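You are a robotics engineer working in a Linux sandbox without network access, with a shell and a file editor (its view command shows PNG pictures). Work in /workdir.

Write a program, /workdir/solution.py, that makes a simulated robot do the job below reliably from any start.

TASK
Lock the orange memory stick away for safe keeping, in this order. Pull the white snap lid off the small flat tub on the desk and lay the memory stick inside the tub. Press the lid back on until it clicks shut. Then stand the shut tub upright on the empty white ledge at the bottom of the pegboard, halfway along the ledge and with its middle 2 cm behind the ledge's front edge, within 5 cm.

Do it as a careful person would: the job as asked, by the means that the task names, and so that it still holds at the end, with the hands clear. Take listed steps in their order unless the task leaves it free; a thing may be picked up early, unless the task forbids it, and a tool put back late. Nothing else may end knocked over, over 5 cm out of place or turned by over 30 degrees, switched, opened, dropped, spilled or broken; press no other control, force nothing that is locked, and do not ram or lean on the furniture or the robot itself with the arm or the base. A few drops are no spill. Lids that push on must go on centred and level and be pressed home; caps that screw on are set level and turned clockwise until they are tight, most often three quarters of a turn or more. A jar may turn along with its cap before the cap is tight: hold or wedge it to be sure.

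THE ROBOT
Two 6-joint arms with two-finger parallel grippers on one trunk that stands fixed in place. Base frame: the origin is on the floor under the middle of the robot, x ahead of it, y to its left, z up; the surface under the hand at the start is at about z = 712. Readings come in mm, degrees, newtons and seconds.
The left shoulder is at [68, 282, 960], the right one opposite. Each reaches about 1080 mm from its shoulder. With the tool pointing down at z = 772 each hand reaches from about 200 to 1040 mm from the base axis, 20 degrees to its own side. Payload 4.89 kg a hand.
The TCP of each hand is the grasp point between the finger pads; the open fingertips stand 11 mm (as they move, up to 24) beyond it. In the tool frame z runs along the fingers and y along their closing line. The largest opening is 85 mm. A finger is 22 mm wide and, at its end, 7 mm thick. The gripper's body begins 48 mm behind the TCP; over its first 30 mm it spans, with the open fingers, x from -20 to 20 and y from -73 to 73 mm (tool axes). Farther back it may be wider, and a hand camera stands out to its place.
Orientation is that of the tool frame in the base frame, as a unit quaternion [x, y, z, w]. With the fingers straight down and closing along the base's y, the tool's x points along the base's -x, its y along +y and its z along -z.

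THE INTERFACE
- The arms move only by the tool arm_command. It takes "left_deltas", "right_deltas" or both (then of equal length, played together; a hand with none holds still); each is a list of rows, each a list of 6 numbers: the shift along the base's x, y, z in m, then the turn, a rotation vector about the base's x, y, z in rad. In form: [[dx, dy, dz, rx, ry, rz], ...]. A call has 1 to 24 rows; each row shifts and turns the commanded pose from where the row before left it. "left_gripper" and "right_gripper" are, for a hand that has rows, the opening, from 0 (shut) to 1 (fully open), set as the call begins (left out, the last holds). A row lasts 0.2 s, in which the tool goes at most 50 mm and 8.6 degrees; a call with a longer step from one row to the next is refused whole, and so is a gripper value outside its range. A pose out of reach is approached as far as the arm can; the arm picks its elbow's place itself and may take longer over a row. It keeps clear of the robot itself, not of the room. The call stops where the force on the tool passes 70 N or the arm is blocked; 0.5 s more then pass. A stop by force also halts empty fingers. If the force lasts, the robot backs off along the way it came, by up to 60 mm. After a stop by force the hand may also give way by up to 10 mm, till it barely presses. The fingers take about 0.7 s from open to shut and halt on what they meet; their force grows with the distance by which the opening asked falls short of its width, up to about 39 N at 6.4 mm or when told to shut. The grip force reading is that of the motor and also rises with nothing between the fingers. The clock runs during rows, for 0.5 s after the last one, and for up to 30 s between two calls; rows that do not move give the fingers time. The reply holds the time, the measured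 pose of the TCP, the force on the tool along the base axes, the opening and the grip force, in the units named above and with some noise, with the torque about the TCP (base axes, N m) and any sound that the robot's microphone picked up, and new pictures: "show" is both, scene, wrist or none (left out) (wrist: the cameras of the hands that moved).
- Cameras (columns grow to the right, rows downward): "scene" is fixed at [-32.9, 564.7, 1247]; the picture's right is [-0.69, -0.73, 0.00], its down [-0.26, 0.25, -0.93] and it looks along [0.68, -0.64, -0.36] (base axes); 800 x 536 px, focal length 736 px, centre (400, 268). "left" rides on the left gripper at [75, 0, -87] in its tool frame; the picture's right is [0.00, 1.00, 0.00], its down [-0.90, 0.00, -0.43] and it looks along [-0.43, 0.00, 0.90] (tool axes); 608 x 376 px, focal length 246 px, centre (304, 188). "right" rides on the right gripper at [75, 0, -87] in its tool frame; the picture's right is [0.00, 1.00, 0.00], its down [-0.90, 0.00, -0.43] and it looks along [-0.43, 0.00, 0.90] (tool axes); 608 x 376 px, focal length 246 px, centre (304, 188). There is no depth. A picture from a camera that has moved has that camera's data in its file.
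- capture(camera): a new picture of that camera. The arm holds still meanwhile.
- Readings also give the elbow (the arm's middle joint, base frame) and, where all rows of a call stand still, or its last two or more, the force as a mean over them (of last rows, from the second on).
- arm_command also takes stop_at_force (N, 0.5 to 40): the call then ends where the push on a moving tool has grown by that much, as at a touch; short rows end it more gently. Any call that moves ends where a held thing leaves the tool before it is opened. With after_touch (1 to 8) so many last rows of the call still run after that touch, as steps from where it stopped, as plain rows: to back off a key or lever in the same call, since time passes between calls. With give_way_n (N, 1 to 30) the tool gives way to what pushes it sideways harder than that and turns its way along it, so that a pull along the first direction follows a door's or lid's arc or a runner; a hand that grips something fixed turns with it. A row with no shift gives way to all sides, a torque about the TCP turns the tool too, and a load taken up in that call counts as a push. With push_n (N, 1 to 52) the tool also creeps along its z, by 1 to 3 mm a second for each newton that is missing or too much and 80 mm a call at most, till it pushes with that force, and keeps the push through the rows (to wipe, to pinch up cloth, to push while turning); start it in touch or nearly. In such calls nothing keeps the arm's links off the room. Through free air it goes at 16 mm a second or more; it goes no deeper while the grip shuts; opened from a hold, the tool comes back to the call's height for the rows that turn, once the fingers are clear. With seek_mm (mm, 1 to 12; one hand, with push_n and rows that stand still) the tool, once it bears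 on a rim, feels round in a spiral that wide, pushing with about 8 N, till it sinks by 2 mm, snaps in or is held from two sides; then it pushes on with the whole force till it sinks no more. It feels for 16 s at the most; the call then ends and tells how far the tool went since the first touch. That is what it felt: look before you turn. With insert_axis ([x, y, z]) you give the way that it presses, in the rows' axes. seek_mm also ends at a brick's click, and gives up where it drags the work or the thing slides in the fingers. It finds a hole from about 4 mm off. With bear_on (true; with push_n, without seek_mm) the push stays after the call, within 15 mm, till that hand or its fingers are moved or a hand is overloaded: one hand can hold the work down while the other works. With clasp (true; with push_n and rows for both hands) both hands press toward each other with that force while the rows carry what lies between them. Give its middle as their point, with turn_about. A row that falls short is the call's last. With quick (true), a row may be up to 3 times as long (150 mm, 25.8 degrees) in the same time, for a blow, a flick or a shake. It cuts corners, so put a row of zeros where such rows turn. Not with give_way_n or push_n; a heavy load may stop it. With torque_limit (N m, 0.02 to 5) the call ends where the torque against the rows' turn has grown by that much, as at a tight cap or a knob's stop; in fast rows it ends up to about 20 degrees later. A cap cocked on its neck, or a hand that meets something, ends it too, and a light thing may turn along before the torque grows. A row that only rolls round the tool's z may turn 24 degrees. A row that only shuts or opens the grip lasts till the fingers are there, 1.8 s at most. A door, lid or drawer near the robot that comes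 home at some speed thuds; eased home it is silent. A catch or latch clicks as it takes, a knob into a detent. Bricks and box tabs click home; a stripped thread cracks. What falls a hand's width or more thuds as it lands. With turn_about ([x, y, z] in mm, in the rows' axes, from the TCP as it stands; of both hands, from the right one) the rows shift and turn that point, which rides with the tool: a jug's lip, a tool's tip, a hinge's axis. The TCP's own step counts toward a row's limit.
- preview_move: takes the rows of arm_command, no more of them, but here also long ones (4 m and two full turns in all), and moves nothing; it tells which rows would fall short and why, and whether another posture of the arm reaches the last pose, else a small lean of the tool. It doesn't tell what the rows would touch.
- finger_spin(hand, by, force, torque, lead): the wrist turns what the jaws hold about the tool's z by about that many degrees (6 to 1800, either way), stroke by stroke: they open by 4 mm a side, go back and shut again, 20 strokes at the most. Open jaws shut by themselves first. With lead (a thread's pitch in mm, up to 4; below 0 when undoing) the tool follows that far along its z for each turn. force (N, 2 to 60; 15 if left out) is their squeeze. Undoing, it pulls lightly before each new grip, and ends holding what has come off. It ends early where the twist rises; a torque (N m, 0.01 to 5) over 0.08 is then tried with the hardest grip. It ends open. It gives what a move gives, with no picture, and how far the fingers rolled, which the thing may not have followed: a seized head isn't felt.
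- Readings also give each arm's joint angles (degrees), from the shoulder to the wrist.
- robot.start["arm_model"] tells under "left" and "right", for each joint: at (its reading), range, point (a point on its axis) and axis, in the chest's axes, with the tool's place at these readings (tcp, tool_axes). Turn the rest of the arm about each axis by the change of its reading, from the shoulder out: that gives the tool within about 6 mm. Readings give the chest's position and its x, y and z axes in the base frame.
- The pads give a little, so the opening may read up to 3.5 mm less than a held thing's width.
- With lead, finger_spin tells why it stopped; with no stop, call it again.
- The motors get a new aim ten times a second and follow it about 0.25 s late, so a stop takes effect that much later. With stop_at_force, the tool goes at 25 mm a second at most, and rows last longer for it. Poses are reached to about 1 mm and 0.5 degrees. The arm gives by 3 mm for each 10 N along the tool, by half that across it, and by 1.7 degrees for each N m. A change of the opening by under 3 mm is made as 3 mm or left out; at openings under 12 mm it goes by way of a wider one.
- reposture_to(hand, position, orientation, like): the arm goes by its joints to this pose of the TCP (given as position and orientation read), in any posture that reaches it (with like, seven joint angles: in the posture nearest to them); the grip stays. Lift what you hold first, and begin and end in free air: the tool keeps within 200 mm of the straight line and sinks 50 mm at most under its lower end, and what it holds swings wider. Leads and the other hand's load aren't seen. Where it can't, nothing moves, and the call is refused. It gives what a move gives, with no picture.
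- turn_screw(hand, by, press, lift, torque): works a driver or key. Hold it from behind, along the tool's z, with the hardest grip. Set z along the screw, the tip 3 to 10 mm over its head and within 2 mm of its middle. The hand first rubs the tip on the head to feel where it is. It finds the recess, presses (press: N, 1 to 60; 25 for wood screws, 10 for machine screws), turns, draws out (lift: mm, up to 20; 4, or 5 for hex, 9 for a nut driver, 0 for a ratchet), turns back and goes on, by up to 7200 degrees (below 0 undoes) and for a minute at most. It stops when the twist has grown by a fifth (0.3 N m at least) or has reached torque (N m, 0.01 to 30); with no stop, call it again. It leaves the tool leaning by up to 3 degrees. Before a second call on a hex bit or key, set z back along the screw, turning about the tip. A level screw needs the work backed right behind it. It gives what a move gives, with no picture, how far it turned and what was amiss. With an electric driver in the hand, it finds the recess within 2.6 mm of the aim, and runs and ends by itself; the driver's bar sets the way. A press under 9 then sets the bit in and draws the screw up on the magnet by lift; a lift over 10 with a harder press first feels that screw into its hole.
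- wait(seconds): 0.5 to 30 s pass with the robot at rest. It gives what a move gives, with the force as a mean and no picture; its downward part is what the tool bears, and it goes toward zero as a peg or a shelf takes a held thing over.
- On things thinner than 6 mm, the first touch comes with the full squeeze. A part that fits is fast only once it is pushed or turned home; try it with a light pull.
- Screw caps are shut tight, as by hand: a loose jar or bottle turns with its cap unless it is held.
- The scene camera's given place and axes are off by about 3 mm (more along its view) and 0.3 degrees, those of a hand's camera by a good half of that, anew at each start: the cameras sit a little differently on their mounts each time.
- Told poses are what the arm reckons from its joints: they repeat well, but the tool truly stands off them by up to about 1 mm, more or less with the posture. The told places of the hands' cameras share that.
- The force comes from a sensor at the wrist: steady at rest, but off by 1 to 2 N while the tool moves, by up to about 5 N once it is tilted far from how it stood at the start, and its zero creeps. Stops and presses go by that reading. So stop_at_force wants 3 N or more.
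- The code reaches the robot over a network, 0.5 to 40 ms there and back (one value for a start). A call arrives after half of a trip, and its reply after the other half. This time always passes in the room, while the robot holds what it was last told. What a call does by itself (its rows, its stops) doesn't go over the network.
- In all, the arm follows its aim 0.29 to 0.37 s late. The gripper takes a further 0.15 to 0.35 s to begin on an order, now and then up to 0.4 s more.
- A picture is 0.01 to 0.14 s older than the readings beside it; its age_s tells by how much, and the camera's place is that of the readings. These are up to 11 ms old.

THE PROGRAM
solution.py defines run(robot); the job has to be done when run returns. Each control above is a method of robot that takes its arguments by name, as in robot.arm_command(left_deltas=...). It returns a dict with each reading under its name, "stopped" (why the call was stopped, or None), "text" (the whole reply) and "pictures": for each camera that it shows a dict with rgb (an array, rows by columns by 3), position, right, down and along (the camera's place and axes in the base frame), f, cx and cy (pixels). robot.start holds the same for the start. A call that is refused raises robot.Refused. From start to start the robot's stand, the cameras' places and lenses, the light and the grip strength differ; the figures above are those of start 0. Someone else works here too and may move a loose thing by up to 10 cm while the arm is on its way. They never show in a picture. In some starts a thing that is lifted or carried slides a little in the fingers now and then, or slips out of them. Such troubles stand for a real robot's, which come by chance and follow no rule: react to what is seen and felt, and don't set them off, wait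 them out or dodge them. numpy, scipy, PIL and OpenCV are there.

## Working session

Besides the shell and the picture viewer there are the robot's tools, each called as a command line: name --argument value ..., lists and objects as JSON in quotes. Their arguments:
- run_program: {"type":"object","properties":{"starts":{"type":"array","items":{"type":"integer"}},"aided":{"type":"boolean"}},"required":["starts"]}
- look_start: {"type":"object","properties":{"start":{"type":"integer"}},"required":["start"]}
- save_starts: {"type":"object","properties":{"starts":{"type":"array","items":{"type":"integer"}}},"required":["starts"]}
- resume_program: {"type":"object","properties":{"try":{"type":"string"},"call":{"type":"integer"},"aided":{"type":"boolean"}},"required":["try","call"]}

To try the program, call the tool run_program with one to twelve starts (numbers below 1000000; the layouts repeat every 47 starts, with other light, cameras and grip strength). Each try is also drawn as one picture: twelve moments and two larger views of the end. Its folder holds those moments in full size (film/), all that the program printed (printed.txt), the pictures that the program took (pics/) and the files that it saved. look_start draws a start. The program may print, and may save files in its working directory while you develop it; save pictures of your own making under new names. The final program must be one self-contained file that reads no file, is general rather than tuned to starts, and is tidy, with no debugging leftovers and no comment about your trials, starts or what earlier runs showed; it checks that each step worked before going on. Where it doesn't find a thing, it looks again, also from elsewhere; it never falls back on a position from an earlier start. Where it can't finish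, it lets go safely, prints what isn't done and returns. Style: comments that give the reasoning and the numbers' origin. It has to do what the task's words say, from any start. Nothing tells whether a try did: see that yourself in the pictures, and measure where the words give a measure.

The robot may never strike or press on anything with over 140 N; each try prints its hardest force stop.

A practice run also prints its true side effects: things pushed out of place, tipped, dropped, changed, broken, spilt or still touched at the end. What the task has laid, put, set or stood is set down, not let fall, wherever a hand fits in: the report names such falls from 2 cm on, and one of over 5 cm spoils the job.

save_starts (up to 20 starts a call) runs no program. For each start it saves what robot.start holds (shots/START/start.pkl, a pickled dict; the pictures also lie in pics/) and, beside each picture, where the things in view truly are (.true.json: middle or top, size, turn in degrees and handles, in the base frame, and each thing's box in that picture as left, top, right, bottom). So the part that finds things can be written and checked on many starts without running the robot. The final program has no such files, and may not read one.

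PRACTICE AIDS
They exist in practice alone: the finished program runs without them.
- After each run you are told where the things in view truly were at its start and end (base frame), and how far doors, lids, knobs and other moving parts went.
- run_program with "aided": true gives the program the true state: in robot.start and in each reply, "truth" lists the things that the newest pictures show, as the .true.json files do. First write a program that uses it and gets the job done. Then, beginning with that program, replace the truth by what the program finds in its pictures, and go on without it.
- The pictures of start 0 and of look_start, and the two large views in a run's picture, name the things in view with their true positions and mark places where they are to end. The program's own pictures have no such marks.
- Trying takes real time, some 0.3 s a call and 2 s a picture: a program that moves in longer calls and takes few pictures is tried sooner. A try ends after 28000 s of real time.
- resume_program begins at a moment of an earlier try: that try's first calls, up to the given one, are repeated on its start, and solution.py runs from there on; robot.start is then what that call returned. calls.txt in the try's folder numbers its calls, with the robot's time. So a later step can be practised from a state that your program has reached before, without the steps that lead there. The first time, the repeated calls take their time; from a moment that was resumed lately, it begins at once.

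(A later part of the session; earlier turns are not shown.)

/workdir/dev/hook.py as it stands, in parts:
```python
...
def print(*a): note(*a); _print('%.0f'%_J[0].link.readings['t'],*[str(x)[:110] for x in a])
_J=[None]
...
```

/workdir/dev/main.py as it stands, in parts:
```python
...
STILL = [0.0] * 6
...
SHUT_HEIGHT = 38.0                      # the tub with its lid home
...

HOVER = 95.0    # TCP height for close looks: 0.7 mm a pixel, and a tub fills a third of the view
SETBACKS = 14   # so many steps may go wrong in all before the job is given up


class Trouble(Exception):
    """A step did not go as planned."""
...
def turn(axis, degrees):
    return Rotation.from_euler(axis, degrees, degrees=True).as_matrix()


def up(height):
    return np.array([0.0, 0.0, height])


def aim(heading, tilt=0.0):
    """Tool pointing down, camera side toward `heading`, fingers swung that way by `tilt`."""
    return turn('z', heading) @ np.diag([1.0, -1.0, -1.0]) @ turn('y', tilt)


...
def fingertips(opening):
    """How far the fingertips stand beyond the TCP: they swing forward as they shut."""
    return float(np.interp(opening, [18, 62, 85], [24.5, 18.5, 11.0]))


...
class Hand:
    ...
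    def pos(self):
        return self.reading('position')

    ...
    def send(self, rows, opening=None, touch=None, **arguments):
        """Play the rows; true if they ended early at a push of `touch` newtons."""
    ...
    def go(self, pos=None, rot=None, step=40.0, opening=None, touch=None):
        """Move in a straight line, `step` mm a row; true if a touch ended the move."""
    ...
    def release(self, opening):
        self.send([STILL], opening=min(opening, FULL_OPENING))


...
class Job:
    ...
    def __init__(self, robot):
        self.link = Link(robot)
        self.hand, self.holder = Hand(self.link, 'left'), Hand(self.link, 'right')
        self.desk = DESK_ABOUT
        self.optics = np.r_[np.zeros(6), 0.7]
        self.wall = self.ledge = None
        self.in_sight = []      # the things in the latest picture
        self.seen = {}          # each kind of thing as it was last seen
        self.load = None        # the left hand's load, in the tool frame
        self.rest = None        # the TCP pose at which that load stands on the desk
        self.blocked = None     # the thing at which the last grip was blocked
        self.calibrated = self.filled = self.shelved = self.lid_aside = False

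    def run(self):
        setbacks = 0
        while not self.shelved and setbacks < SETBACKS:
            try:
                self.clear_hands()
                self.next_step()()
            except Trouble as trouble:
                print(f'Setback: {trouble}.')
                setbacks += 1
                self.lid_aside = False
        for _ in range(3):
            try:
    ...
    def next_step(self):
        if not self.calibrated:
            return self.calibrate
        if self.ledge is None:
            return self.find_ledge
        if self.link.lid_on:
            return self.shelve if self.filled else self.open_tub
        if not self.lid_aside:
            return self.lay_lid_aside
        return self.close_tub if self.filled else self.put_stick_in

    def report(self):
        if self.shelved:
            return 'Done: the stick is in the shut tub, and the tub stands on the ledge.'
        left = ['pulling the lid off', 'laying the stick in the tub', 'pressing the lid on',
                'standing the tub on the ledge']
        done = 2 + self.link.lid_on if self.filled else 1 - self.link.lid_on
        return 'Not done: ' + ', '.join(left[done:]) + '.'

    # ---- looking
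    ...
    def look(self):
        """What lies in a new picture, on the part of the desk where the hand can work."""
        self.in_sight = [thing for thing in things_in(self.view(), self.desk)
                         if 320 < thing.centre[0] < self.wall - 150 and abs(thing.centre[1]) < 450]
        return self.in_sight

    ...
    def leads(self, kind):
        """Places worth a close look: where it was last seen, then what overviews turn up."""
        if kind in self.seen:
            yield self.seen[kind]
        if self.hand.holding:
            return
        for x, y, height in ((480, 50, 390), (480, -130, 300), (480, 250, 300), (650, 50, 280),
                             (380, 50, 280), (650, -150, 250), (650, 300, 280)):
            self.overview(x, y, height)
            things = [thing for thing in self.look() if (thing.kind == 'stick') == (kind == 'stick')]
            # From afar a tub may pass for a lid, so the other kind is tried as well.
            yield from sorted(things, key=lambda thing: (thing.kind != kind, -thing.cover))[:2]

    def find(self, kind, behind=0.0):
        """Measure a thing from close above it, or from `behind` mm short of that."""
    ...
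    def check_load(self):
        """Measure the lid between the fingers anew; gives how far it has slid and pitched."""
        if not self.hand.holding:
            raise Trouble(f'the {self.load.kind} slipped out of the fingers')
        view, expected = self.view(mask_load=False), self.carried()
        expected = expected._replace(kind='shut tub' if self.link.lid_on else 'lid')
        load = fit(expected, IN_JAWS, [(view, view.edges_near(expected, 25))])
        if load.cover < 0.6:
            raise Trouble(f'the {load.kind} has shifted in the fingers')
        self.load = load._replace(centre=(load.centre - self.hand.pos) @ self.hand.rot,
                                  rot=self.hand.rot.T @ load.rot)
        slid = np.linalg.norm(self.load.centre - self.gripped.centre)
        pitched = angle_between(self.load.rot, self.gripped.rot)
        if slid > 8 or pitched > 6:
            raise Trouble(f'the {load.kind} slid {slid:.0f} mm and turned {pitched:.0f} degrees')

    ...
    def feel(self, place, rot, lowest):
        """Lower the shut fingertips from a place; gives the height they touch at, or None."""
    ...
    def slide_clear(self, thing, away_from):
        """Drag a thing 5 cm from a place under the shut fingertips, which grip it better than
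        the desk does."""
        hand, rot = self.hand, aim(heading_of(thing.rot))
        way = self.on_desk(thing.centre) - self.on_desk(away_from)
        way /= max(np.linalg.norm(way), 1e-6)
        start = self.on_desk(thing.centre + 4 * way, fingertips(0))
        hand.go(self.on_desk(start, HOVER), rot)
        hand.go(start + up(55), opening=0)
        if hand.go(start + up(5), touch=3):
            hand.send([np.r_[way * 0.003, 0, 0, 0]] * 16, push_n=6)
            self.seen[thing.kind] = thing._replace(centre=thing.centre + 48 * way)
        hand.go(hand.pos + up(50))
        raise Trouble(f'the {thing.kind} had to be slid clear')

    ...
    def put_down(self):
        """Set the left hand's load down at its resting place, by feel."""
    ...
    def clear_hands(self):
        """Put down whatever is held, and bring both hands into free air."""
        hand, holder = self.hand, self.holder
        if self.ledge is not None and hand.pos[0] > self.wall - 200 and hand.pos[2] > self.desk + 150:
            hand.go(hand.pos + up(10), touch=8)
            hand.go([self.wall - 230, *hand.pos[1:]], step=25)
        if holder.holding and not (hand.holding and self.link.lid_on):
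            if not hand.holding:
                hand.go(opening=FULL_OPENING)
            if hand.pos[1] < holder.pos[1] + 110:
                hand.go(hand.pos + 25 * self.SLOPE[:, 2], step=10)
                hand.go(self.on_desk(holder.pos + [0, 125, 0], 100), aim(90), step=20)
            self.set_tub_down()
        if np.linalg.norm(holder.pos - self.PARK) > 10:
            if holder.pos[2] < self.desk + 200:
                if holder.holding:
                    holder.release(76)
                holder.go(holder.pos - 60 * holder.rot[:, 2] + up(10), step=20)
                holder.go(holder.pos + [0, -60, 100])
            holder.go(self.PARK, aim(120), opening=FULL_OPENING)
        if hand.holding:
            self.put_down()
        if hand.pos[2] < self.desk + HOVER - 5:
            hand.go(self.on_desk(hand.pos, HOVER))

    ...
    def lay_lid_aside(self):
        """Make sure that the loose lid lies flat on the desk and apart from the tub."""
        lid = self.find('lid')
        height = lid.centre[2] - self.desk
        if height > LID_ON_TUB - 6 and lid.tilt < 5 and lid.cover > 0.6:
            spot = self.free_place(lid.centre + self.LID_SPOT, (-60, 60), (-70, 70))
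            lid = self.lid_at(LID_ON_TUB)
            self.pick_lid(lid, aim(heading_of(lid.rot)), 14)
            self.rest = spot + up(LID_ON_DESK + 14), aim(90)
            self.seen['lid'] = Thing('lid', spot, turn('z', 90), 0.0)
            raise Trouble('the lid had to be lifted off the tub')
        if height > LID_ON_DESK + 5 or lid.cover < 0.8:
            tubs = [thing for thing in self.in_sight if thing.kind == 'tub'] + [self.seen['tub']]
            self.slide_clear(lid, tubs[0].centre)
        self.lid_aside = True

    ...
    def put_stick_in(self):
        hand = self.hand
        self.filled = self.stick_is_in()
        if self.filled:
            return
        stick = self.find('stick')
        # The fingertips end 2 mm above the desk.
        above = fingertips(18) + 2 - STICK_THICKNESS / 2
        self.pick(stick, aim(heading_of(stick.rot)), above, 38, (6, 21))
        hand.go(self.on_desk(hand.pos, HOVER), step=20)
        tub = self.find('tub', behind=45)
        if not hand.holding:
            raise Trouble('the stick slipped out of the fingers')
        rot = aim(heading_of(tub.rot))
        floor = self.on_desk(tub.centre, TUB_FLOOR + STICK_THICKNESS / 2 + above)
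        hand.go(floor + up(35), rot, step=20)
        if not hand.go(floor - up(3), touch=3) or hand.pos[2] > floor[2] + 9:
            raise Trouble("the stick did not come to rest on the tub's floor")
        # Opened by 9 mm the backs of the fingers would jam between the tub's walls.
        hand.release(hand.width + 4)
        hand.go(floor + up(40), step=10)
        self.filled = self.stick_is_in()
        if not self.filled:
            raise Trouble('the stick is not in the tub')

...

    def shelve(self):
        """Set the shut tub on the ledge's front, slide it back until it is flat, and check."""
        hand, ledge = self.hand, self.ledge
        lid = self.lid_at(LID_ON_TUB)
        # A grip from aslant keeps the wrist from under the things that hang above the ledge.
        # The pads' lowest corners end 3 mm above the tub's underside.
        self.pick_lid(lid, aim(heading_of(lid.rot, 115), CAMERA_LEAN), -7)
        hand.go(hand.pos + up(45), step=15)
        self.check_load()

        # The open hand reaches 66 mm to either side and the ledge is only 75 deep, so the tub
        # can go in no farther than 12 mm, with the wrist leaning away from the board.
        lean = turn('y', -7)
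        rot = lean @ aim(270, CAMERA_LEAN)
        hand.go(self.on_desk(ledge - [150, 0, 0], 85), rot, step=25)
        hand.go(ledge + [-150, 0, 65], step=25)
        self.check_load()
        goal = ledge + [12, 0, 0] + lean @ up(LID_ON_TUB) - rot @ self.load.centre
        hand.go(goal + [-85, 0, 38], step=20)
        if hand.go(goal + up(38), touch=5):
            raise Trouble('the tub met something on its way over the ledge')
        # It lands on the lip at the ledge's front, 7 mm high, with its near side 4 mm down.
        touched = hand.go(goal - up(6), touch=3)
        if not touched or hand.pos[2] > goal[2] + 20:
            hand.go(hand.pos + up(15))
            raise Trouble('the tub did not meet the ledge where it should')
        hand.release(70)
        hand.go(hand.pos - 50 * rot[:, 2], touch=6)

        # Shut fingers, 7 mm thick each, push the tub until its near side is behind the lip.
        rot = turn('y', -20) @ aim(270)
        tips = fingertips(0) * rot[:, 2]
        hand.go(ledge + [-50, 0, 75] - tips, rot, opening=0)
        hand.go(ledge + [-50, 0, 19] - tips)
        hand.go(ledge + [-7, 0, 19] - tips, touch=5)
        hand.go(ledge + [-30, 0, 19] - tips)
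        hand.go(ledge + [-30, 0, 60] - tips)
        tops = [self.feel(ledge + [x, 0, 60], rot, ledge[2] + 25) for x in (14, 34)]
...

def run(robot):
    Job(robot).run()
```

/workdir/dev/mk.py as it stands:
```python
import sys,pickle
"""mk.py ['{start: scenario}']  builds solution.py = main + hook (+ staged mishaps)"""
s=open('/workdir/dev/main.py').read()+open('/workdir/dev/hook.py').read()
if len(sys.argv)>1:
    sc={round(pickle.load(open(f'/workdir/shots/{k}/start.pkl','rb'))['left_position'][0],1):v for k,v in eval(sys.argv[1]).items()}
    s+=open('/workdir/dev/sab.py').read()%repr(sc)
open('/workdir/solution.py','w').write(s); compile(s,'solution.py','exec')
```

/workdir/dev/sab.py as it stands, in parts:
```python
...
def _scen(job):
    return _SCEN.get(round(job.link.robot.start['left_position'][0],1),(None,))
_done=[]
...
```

View /workdir/runs/019_start108/film.png

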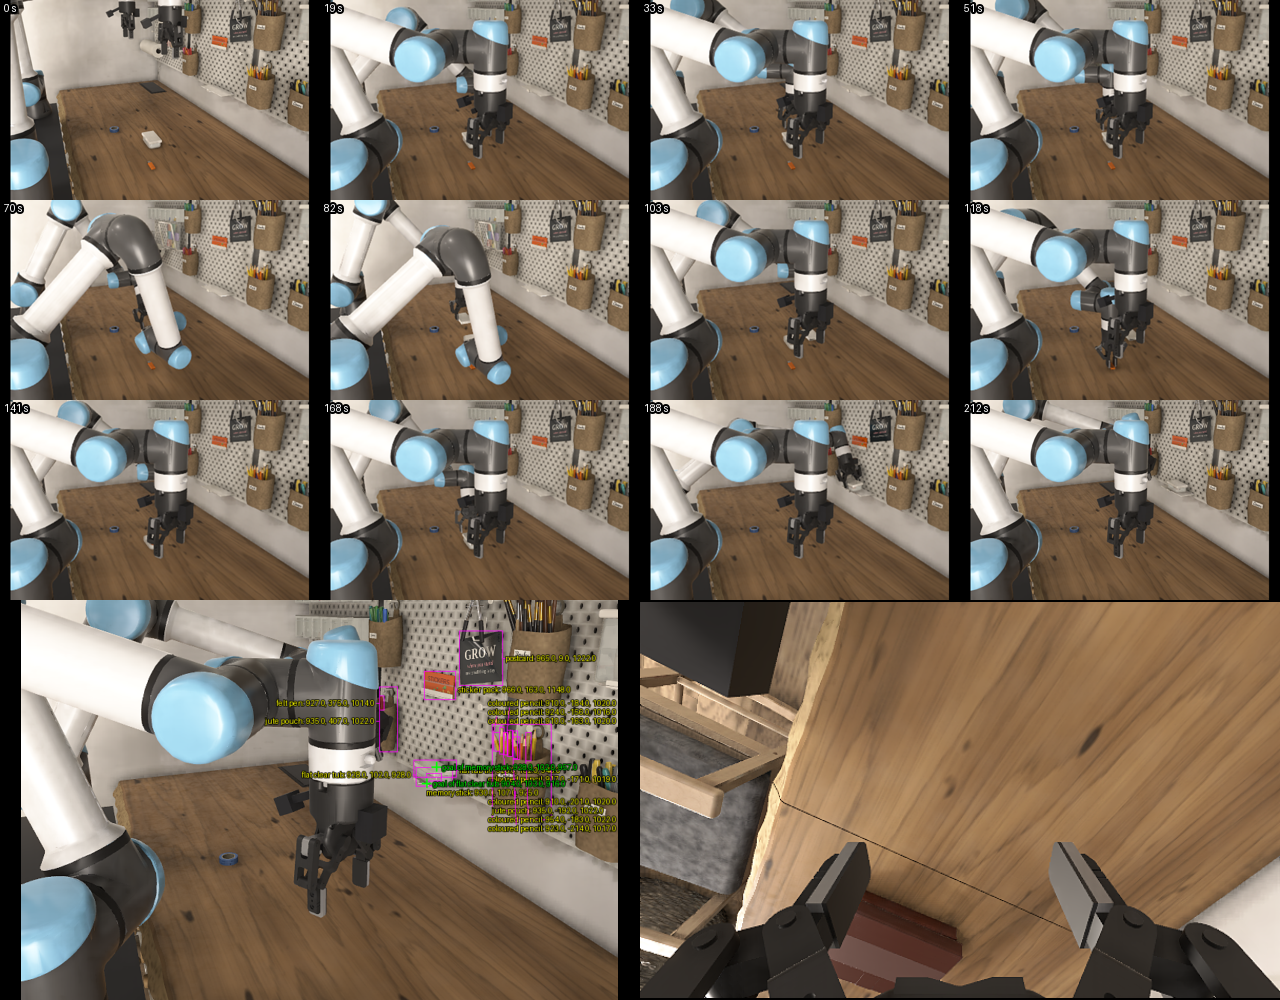

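```bash
cd /workdir; cp dev/main.py dev/main_v2.py; python3 - <<'EOF'
p='/workdir/dev/main.py'; s=open(p).read()
def rep(a,b):
    global s
    assert s.count(a)==1,(s.count(a),a); s=s.replace(a,b)

rep("""HOVER = 95.0    # TCP height for close looks: 0.7 mm a pixel, and a tub fills a third of the view
SETBACKS = 14   # so many steps may go wrong in all before the job is given up
""","""HOVER = 95.0    # TCP height for close looks: 0.7 mm a pixel, and a tub fills a third of the view
SETBACKS = 14   # the job is given up once so many steps have gone wrong in all,
REPEATS = 4     # or so many in a row in the same way
""")
rep("""        self.load = None        # the left hand's load, in the tool frame
""","""        self.load = None        # the left hand's load, in the tool frame
        self.gripped = None     # the same as it lay when the jaws shut
""")
rep("""        self.calibrated = self.filled = self.shelved = self.lid_aside = False

    def run(self):
        setbacks = 0
        while not self.shelved and setbacks < SETBACKS:
            try:
                self.clear_hands()
                self.next_step()()
            except Trouble as trouble:
                print(f'Setback: {trouble}.')
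                setbacks += 1
                self.lid_aside = False
""","""        self.calibrated = self.lid_aside = self.filled = self.at_ledge = self.done = False

    def run(self):
        setbacks = []
        while not self.done and len(setbacks) < SETBACKS:
            try:
                self.clear_hands()
                self.next_step()()
            except Trouble as trouble:
                print(f'Setback: {trouble}.')
                self.lid_aside = False      # it may have fallen, so it is looked at again
                setbacks.append(str(trouble))
                if setbacks[-REPEATS:] == REPEATS * [str(trouble)]:
                    break
""")
rep("""        if self.link.lid_on:
            return self.shelve if self.filled else self.open_tub
""","""        if self.at_ledge:
            return self.seat_tub
        if self.link.lid_on:
            return self.shelve_tub if self.filled else self.open_tub
""")
rep("""        if self.shelved:
            return 'Done""","""        if self.done:
            return 'Done""")
rep("""        left = ['pulling the lid off', 'laying the stick in the tub', 'pressing the lid on',
                'standing the tub on the ledge']
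        done = 2 + self.link.lid_on if self.filled else 1 - self.link.lid_on
        return 'Not done: ' + ', '.join(left[done:]) + '.'
""","""        steps = ['pulling the lid off', 'laying the stick in the tub', 'pressing the lid on',
                 'standing the tub on the ledge']
        finished = 2 + self.link.lid_on if self.filled else 1 - self.link.lid_on
        return 'Not done: ' + ', '.join(steps[finished:]) + '.'
""")
rep("""            things = [thing for thing in self.look() if (thing.kind == 'stick') == (kind == 'stick')]
            # From afar a tub may pass for a lid, so the other kind is tried as well.
""","""            # From afar a tub may pass for a lid, so the other kind is tried as well.
            alike = ('stick',) if kind == 'stick' else ('lid', 'tub')
            things = [thing for thing in self.look() if thing.kind in alike]
""")
rep('''        """Measure the lid between the fingers anew; gives how far it has slid and pitched."""''',
    '''        """Measure anew how the lid or the shut tub lies between the fingers."""''')
rep("""        if slid > 8 or pitched > 6:
""","""        if slid > 8 or pitched > 6:     # less than that is allowed for when it is set down
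""")
rep('''        """Drag a thing 5 cm from a place under the shut fingertips, which grip it better than
        the desk does."""
''','''        """Make room for the fingers: drag a thing 5 cm away from a place, then start afresh.

        The shut fingertips are pressed on its top, where they grip better than the desk does.
        """
''')
rep("""        if self.ledge is not None and hand.pos[0] > self.wall - 200 and hand.pos[2] > self.desk + 150:
            hand.go(hand.pos + up(10), touch=8)
""","""        if self.calibrated and hand.pos[0] > self.wall - 200 and hand.pos[2] > self.desk + 150:
            hand.go(hand.pos + up(10), touch=8)     # off the ledge, then away from the board
""")
rep("""        if holder.holding and not (hand.holding and self.link.lid_on):
            if not hand.holding:
""","""        # While both hands hold the shut tub, the right one just lets go.
        if holder.holding and not (hand.holding and self.link.lid_on):
            if not hand.holding:
""")
rep("""        if hand.holding:
            self.put_down()
""","""        if hand.holding:
            self.at_ledge = False
            self.put_down()
""")
rep("""            tubs = [thing for thing in self.in_sight if thing.kind == 'tub'] + [self.seen['tub']]
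            self.slide_clear(lid, tubs[0].centre)
""","""            tub = next((thing for thing in self.in_sight if thing.kind == 'tub'),
                       self.seen.get('tub', lid))
            self.slide_clear(lid, tub.centre)
""")
rep("""        # Opened by 9 mm the backs of the fingers would jam between the tub's walls.
""","""        # The tub's walls leave the backs of the fingers only 3 or 4 mm on either side.
""")
rep('''    def shelve(self):
        """Set the shut tub on the ledge's front, slide it back until it is flat, and check."""
''','''    def shelve_tub(self):
        """Carry the shut tub to the ledge and set it on the ledge's front."""
''')
rep("""        hand.go(goal + [-85, 0, 38], step=20)
""","""        hand.go(goal + [-85, 0, 38], step=20)
        self.at_ledge = True    # should it slip from here on, the ledge is the first place to try
""")
i=s.index("        # Shut fingers, 7 mm thick each, push"); j=s.index("def run(robot)")
s=s[:i]+'''    def seat_tub(self):
        """Slide the tub back off the ledge's lip, and feel that it stands flat."""
        hand, ledge = self.hand, self.ledge
        # Shut fingers, 7 mm thick each, push at half the tub's height, clear of the lip.
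        rot = turn('y', -20) @ aim(270)
        tips = fingertips(0) * rot[:, 2]
        hand.go(ledge + [-50, 0, 75] - tips, rot, opening=0)
        hand.go(ledge + [-50, 0, 19] - tips)
        hand.go(ledge + [-7, 0, 19] - tips, touch=5)
        hand.go(ledge + [-30, 0, 19] - tips)
        hand.go(ledge + [-30, 0, 60] - tips)
        tops = [self.feel(ledge + [x, 0, 60], rot, ledge[2] + 25) for x in (14, 34)]
        if tops == [None, None]:
            self.at_ledge = False
            raise Trouble('the tub is not on the ledge')
        if None in tops or max(abs(top - ledge[2] - SHUT_HEIGHT) for top in tops) > 8 \\
                or abs(tops[0] - tops[1]) > 3:
            raise Trouble('the tub does not stand flat on the ledge')
        self.done = True


'''+s[j:]
open(p,'w').write(s)
EOF
awk 'length>100{print FILENAME": "FNR": "length}' dev/main.py; python3 -m pyflakes dev/main.py 2>&1 | head; grep -h ">> find_ledge" runs/019*/trace.txt; grep -h ">> feel 9" runs/019*/trace.txt | awk '{printf "%.1f ",$4}'
```

```text
python3.13: No module named pyflakes
  36.5 >> find_ledge [890.5 151.6 914.1]
  35.8 >> find_ledge [890.3  51.8 914.1]
  38.2 >> find_ledge [889.6 103.4 915.7]
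  39.1 >> find_ledge [891.6 154.7 914.4]
  37.8 >> find_ledge [890.2  51.9 915.3]
  38.6 >> find_ledge [891.1 104.1 914.4]
  38.1 >> find_ledge [891.  153.2 914.4]
  36.4 >> find_ledge [890.1  53.1 915.1]
  37.3 >> find_ledge [889.  100.4 914.1]
  38.5 >> find_ledge [891.2 153.8 914.5]
  36.6 >> find_ledge [889.   52.1 915.6]
  37.4 >> find_ledge [887.9 103.1 915.9]
954.9 955.0 954.5 954.3 954.4 954.3 954.0 954.0 955.3 955.5 954.7 954.7 954.5 954.7 955.0 954.8 954.2 954.1 955.0 954.9 954.8 954.8 954.2 954.3 
```

```bash
cd /workdir; python3 - <<'EOF'
p='/workdir/dev/main.py'; s=open(p).read()
def rep(a,b):
    global s
    assert s.count(a)==1,(s.count(a),a); s=s.replace(a,b)
rep("""        if None in tops or max(abs(top - ledge[2] - SHUT_HEIGHT) for top in tops) > 8 \\
                or abs(tops[0] - tops[1]) > 3:
""","""        if None in tops or abs(tops[0] - tops[1]) > 2:      # on the lip it slopes by 3 in 20
""")
open(p,'w').write(s)
import ast
t=ast.parse(s); names={}
for n in ast.walk(t):
    if isinstance(n,ast.Name): names[n.id]=names.get(n.id,0)+1
    if isinstance(n,ast.Attribute): names[n.attr]=names.get(n.attr,0)+1
defs=[n.name for n in ast.walk(t) if isinstance(n,(ast.FunctionDef,ast.ClassDef))]
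print('unused defs',[d for d in defs if d not in names]); 
print('once',[k for k,v in names.items() if v==1 and (k.isupper() or any(isinstance(n,ast.Name) and n.id==k and isinstance(n.ctx,ast.Store) for n in ast.walk(t)))])
EOF
sed -i "s/<shelve/<shelve/" dev/hook.py
cat >> dev/sab.py <<'EOF'
_go=Hand.go
def _g2(self,pos=None,rot=None,step=40.0,opening=None,touch=None):
    r=_go(self,pos,rot,step,opening,touch); j=_J[0]; sc=_scen(j)
    if sc[0]=='ledge' and not _done and j.at_ledge and touch==5:
        _done.append(1); _go(self,self.pos+np.array(sc[1])); self.release(80); self.send([STILL]*5)
        raise Trouble('STAGED %%s'%%(sc,))
    return r
Hand.go=_g2
EOF
python3 dev/mk.py "{4:('ledge',(0,0,0)),8:('ledge',(-8,0,0)),3:('ledge',(-3,0,-15))}"
```

```text
unused defs ['__init__', '__init__', '__init__', '__init__']
once ['INTER_NEAREST', 'RETR_EXTERNAL', 'CHAIN_APPROX_NONE', 'MORPH_GRADIENT']
```

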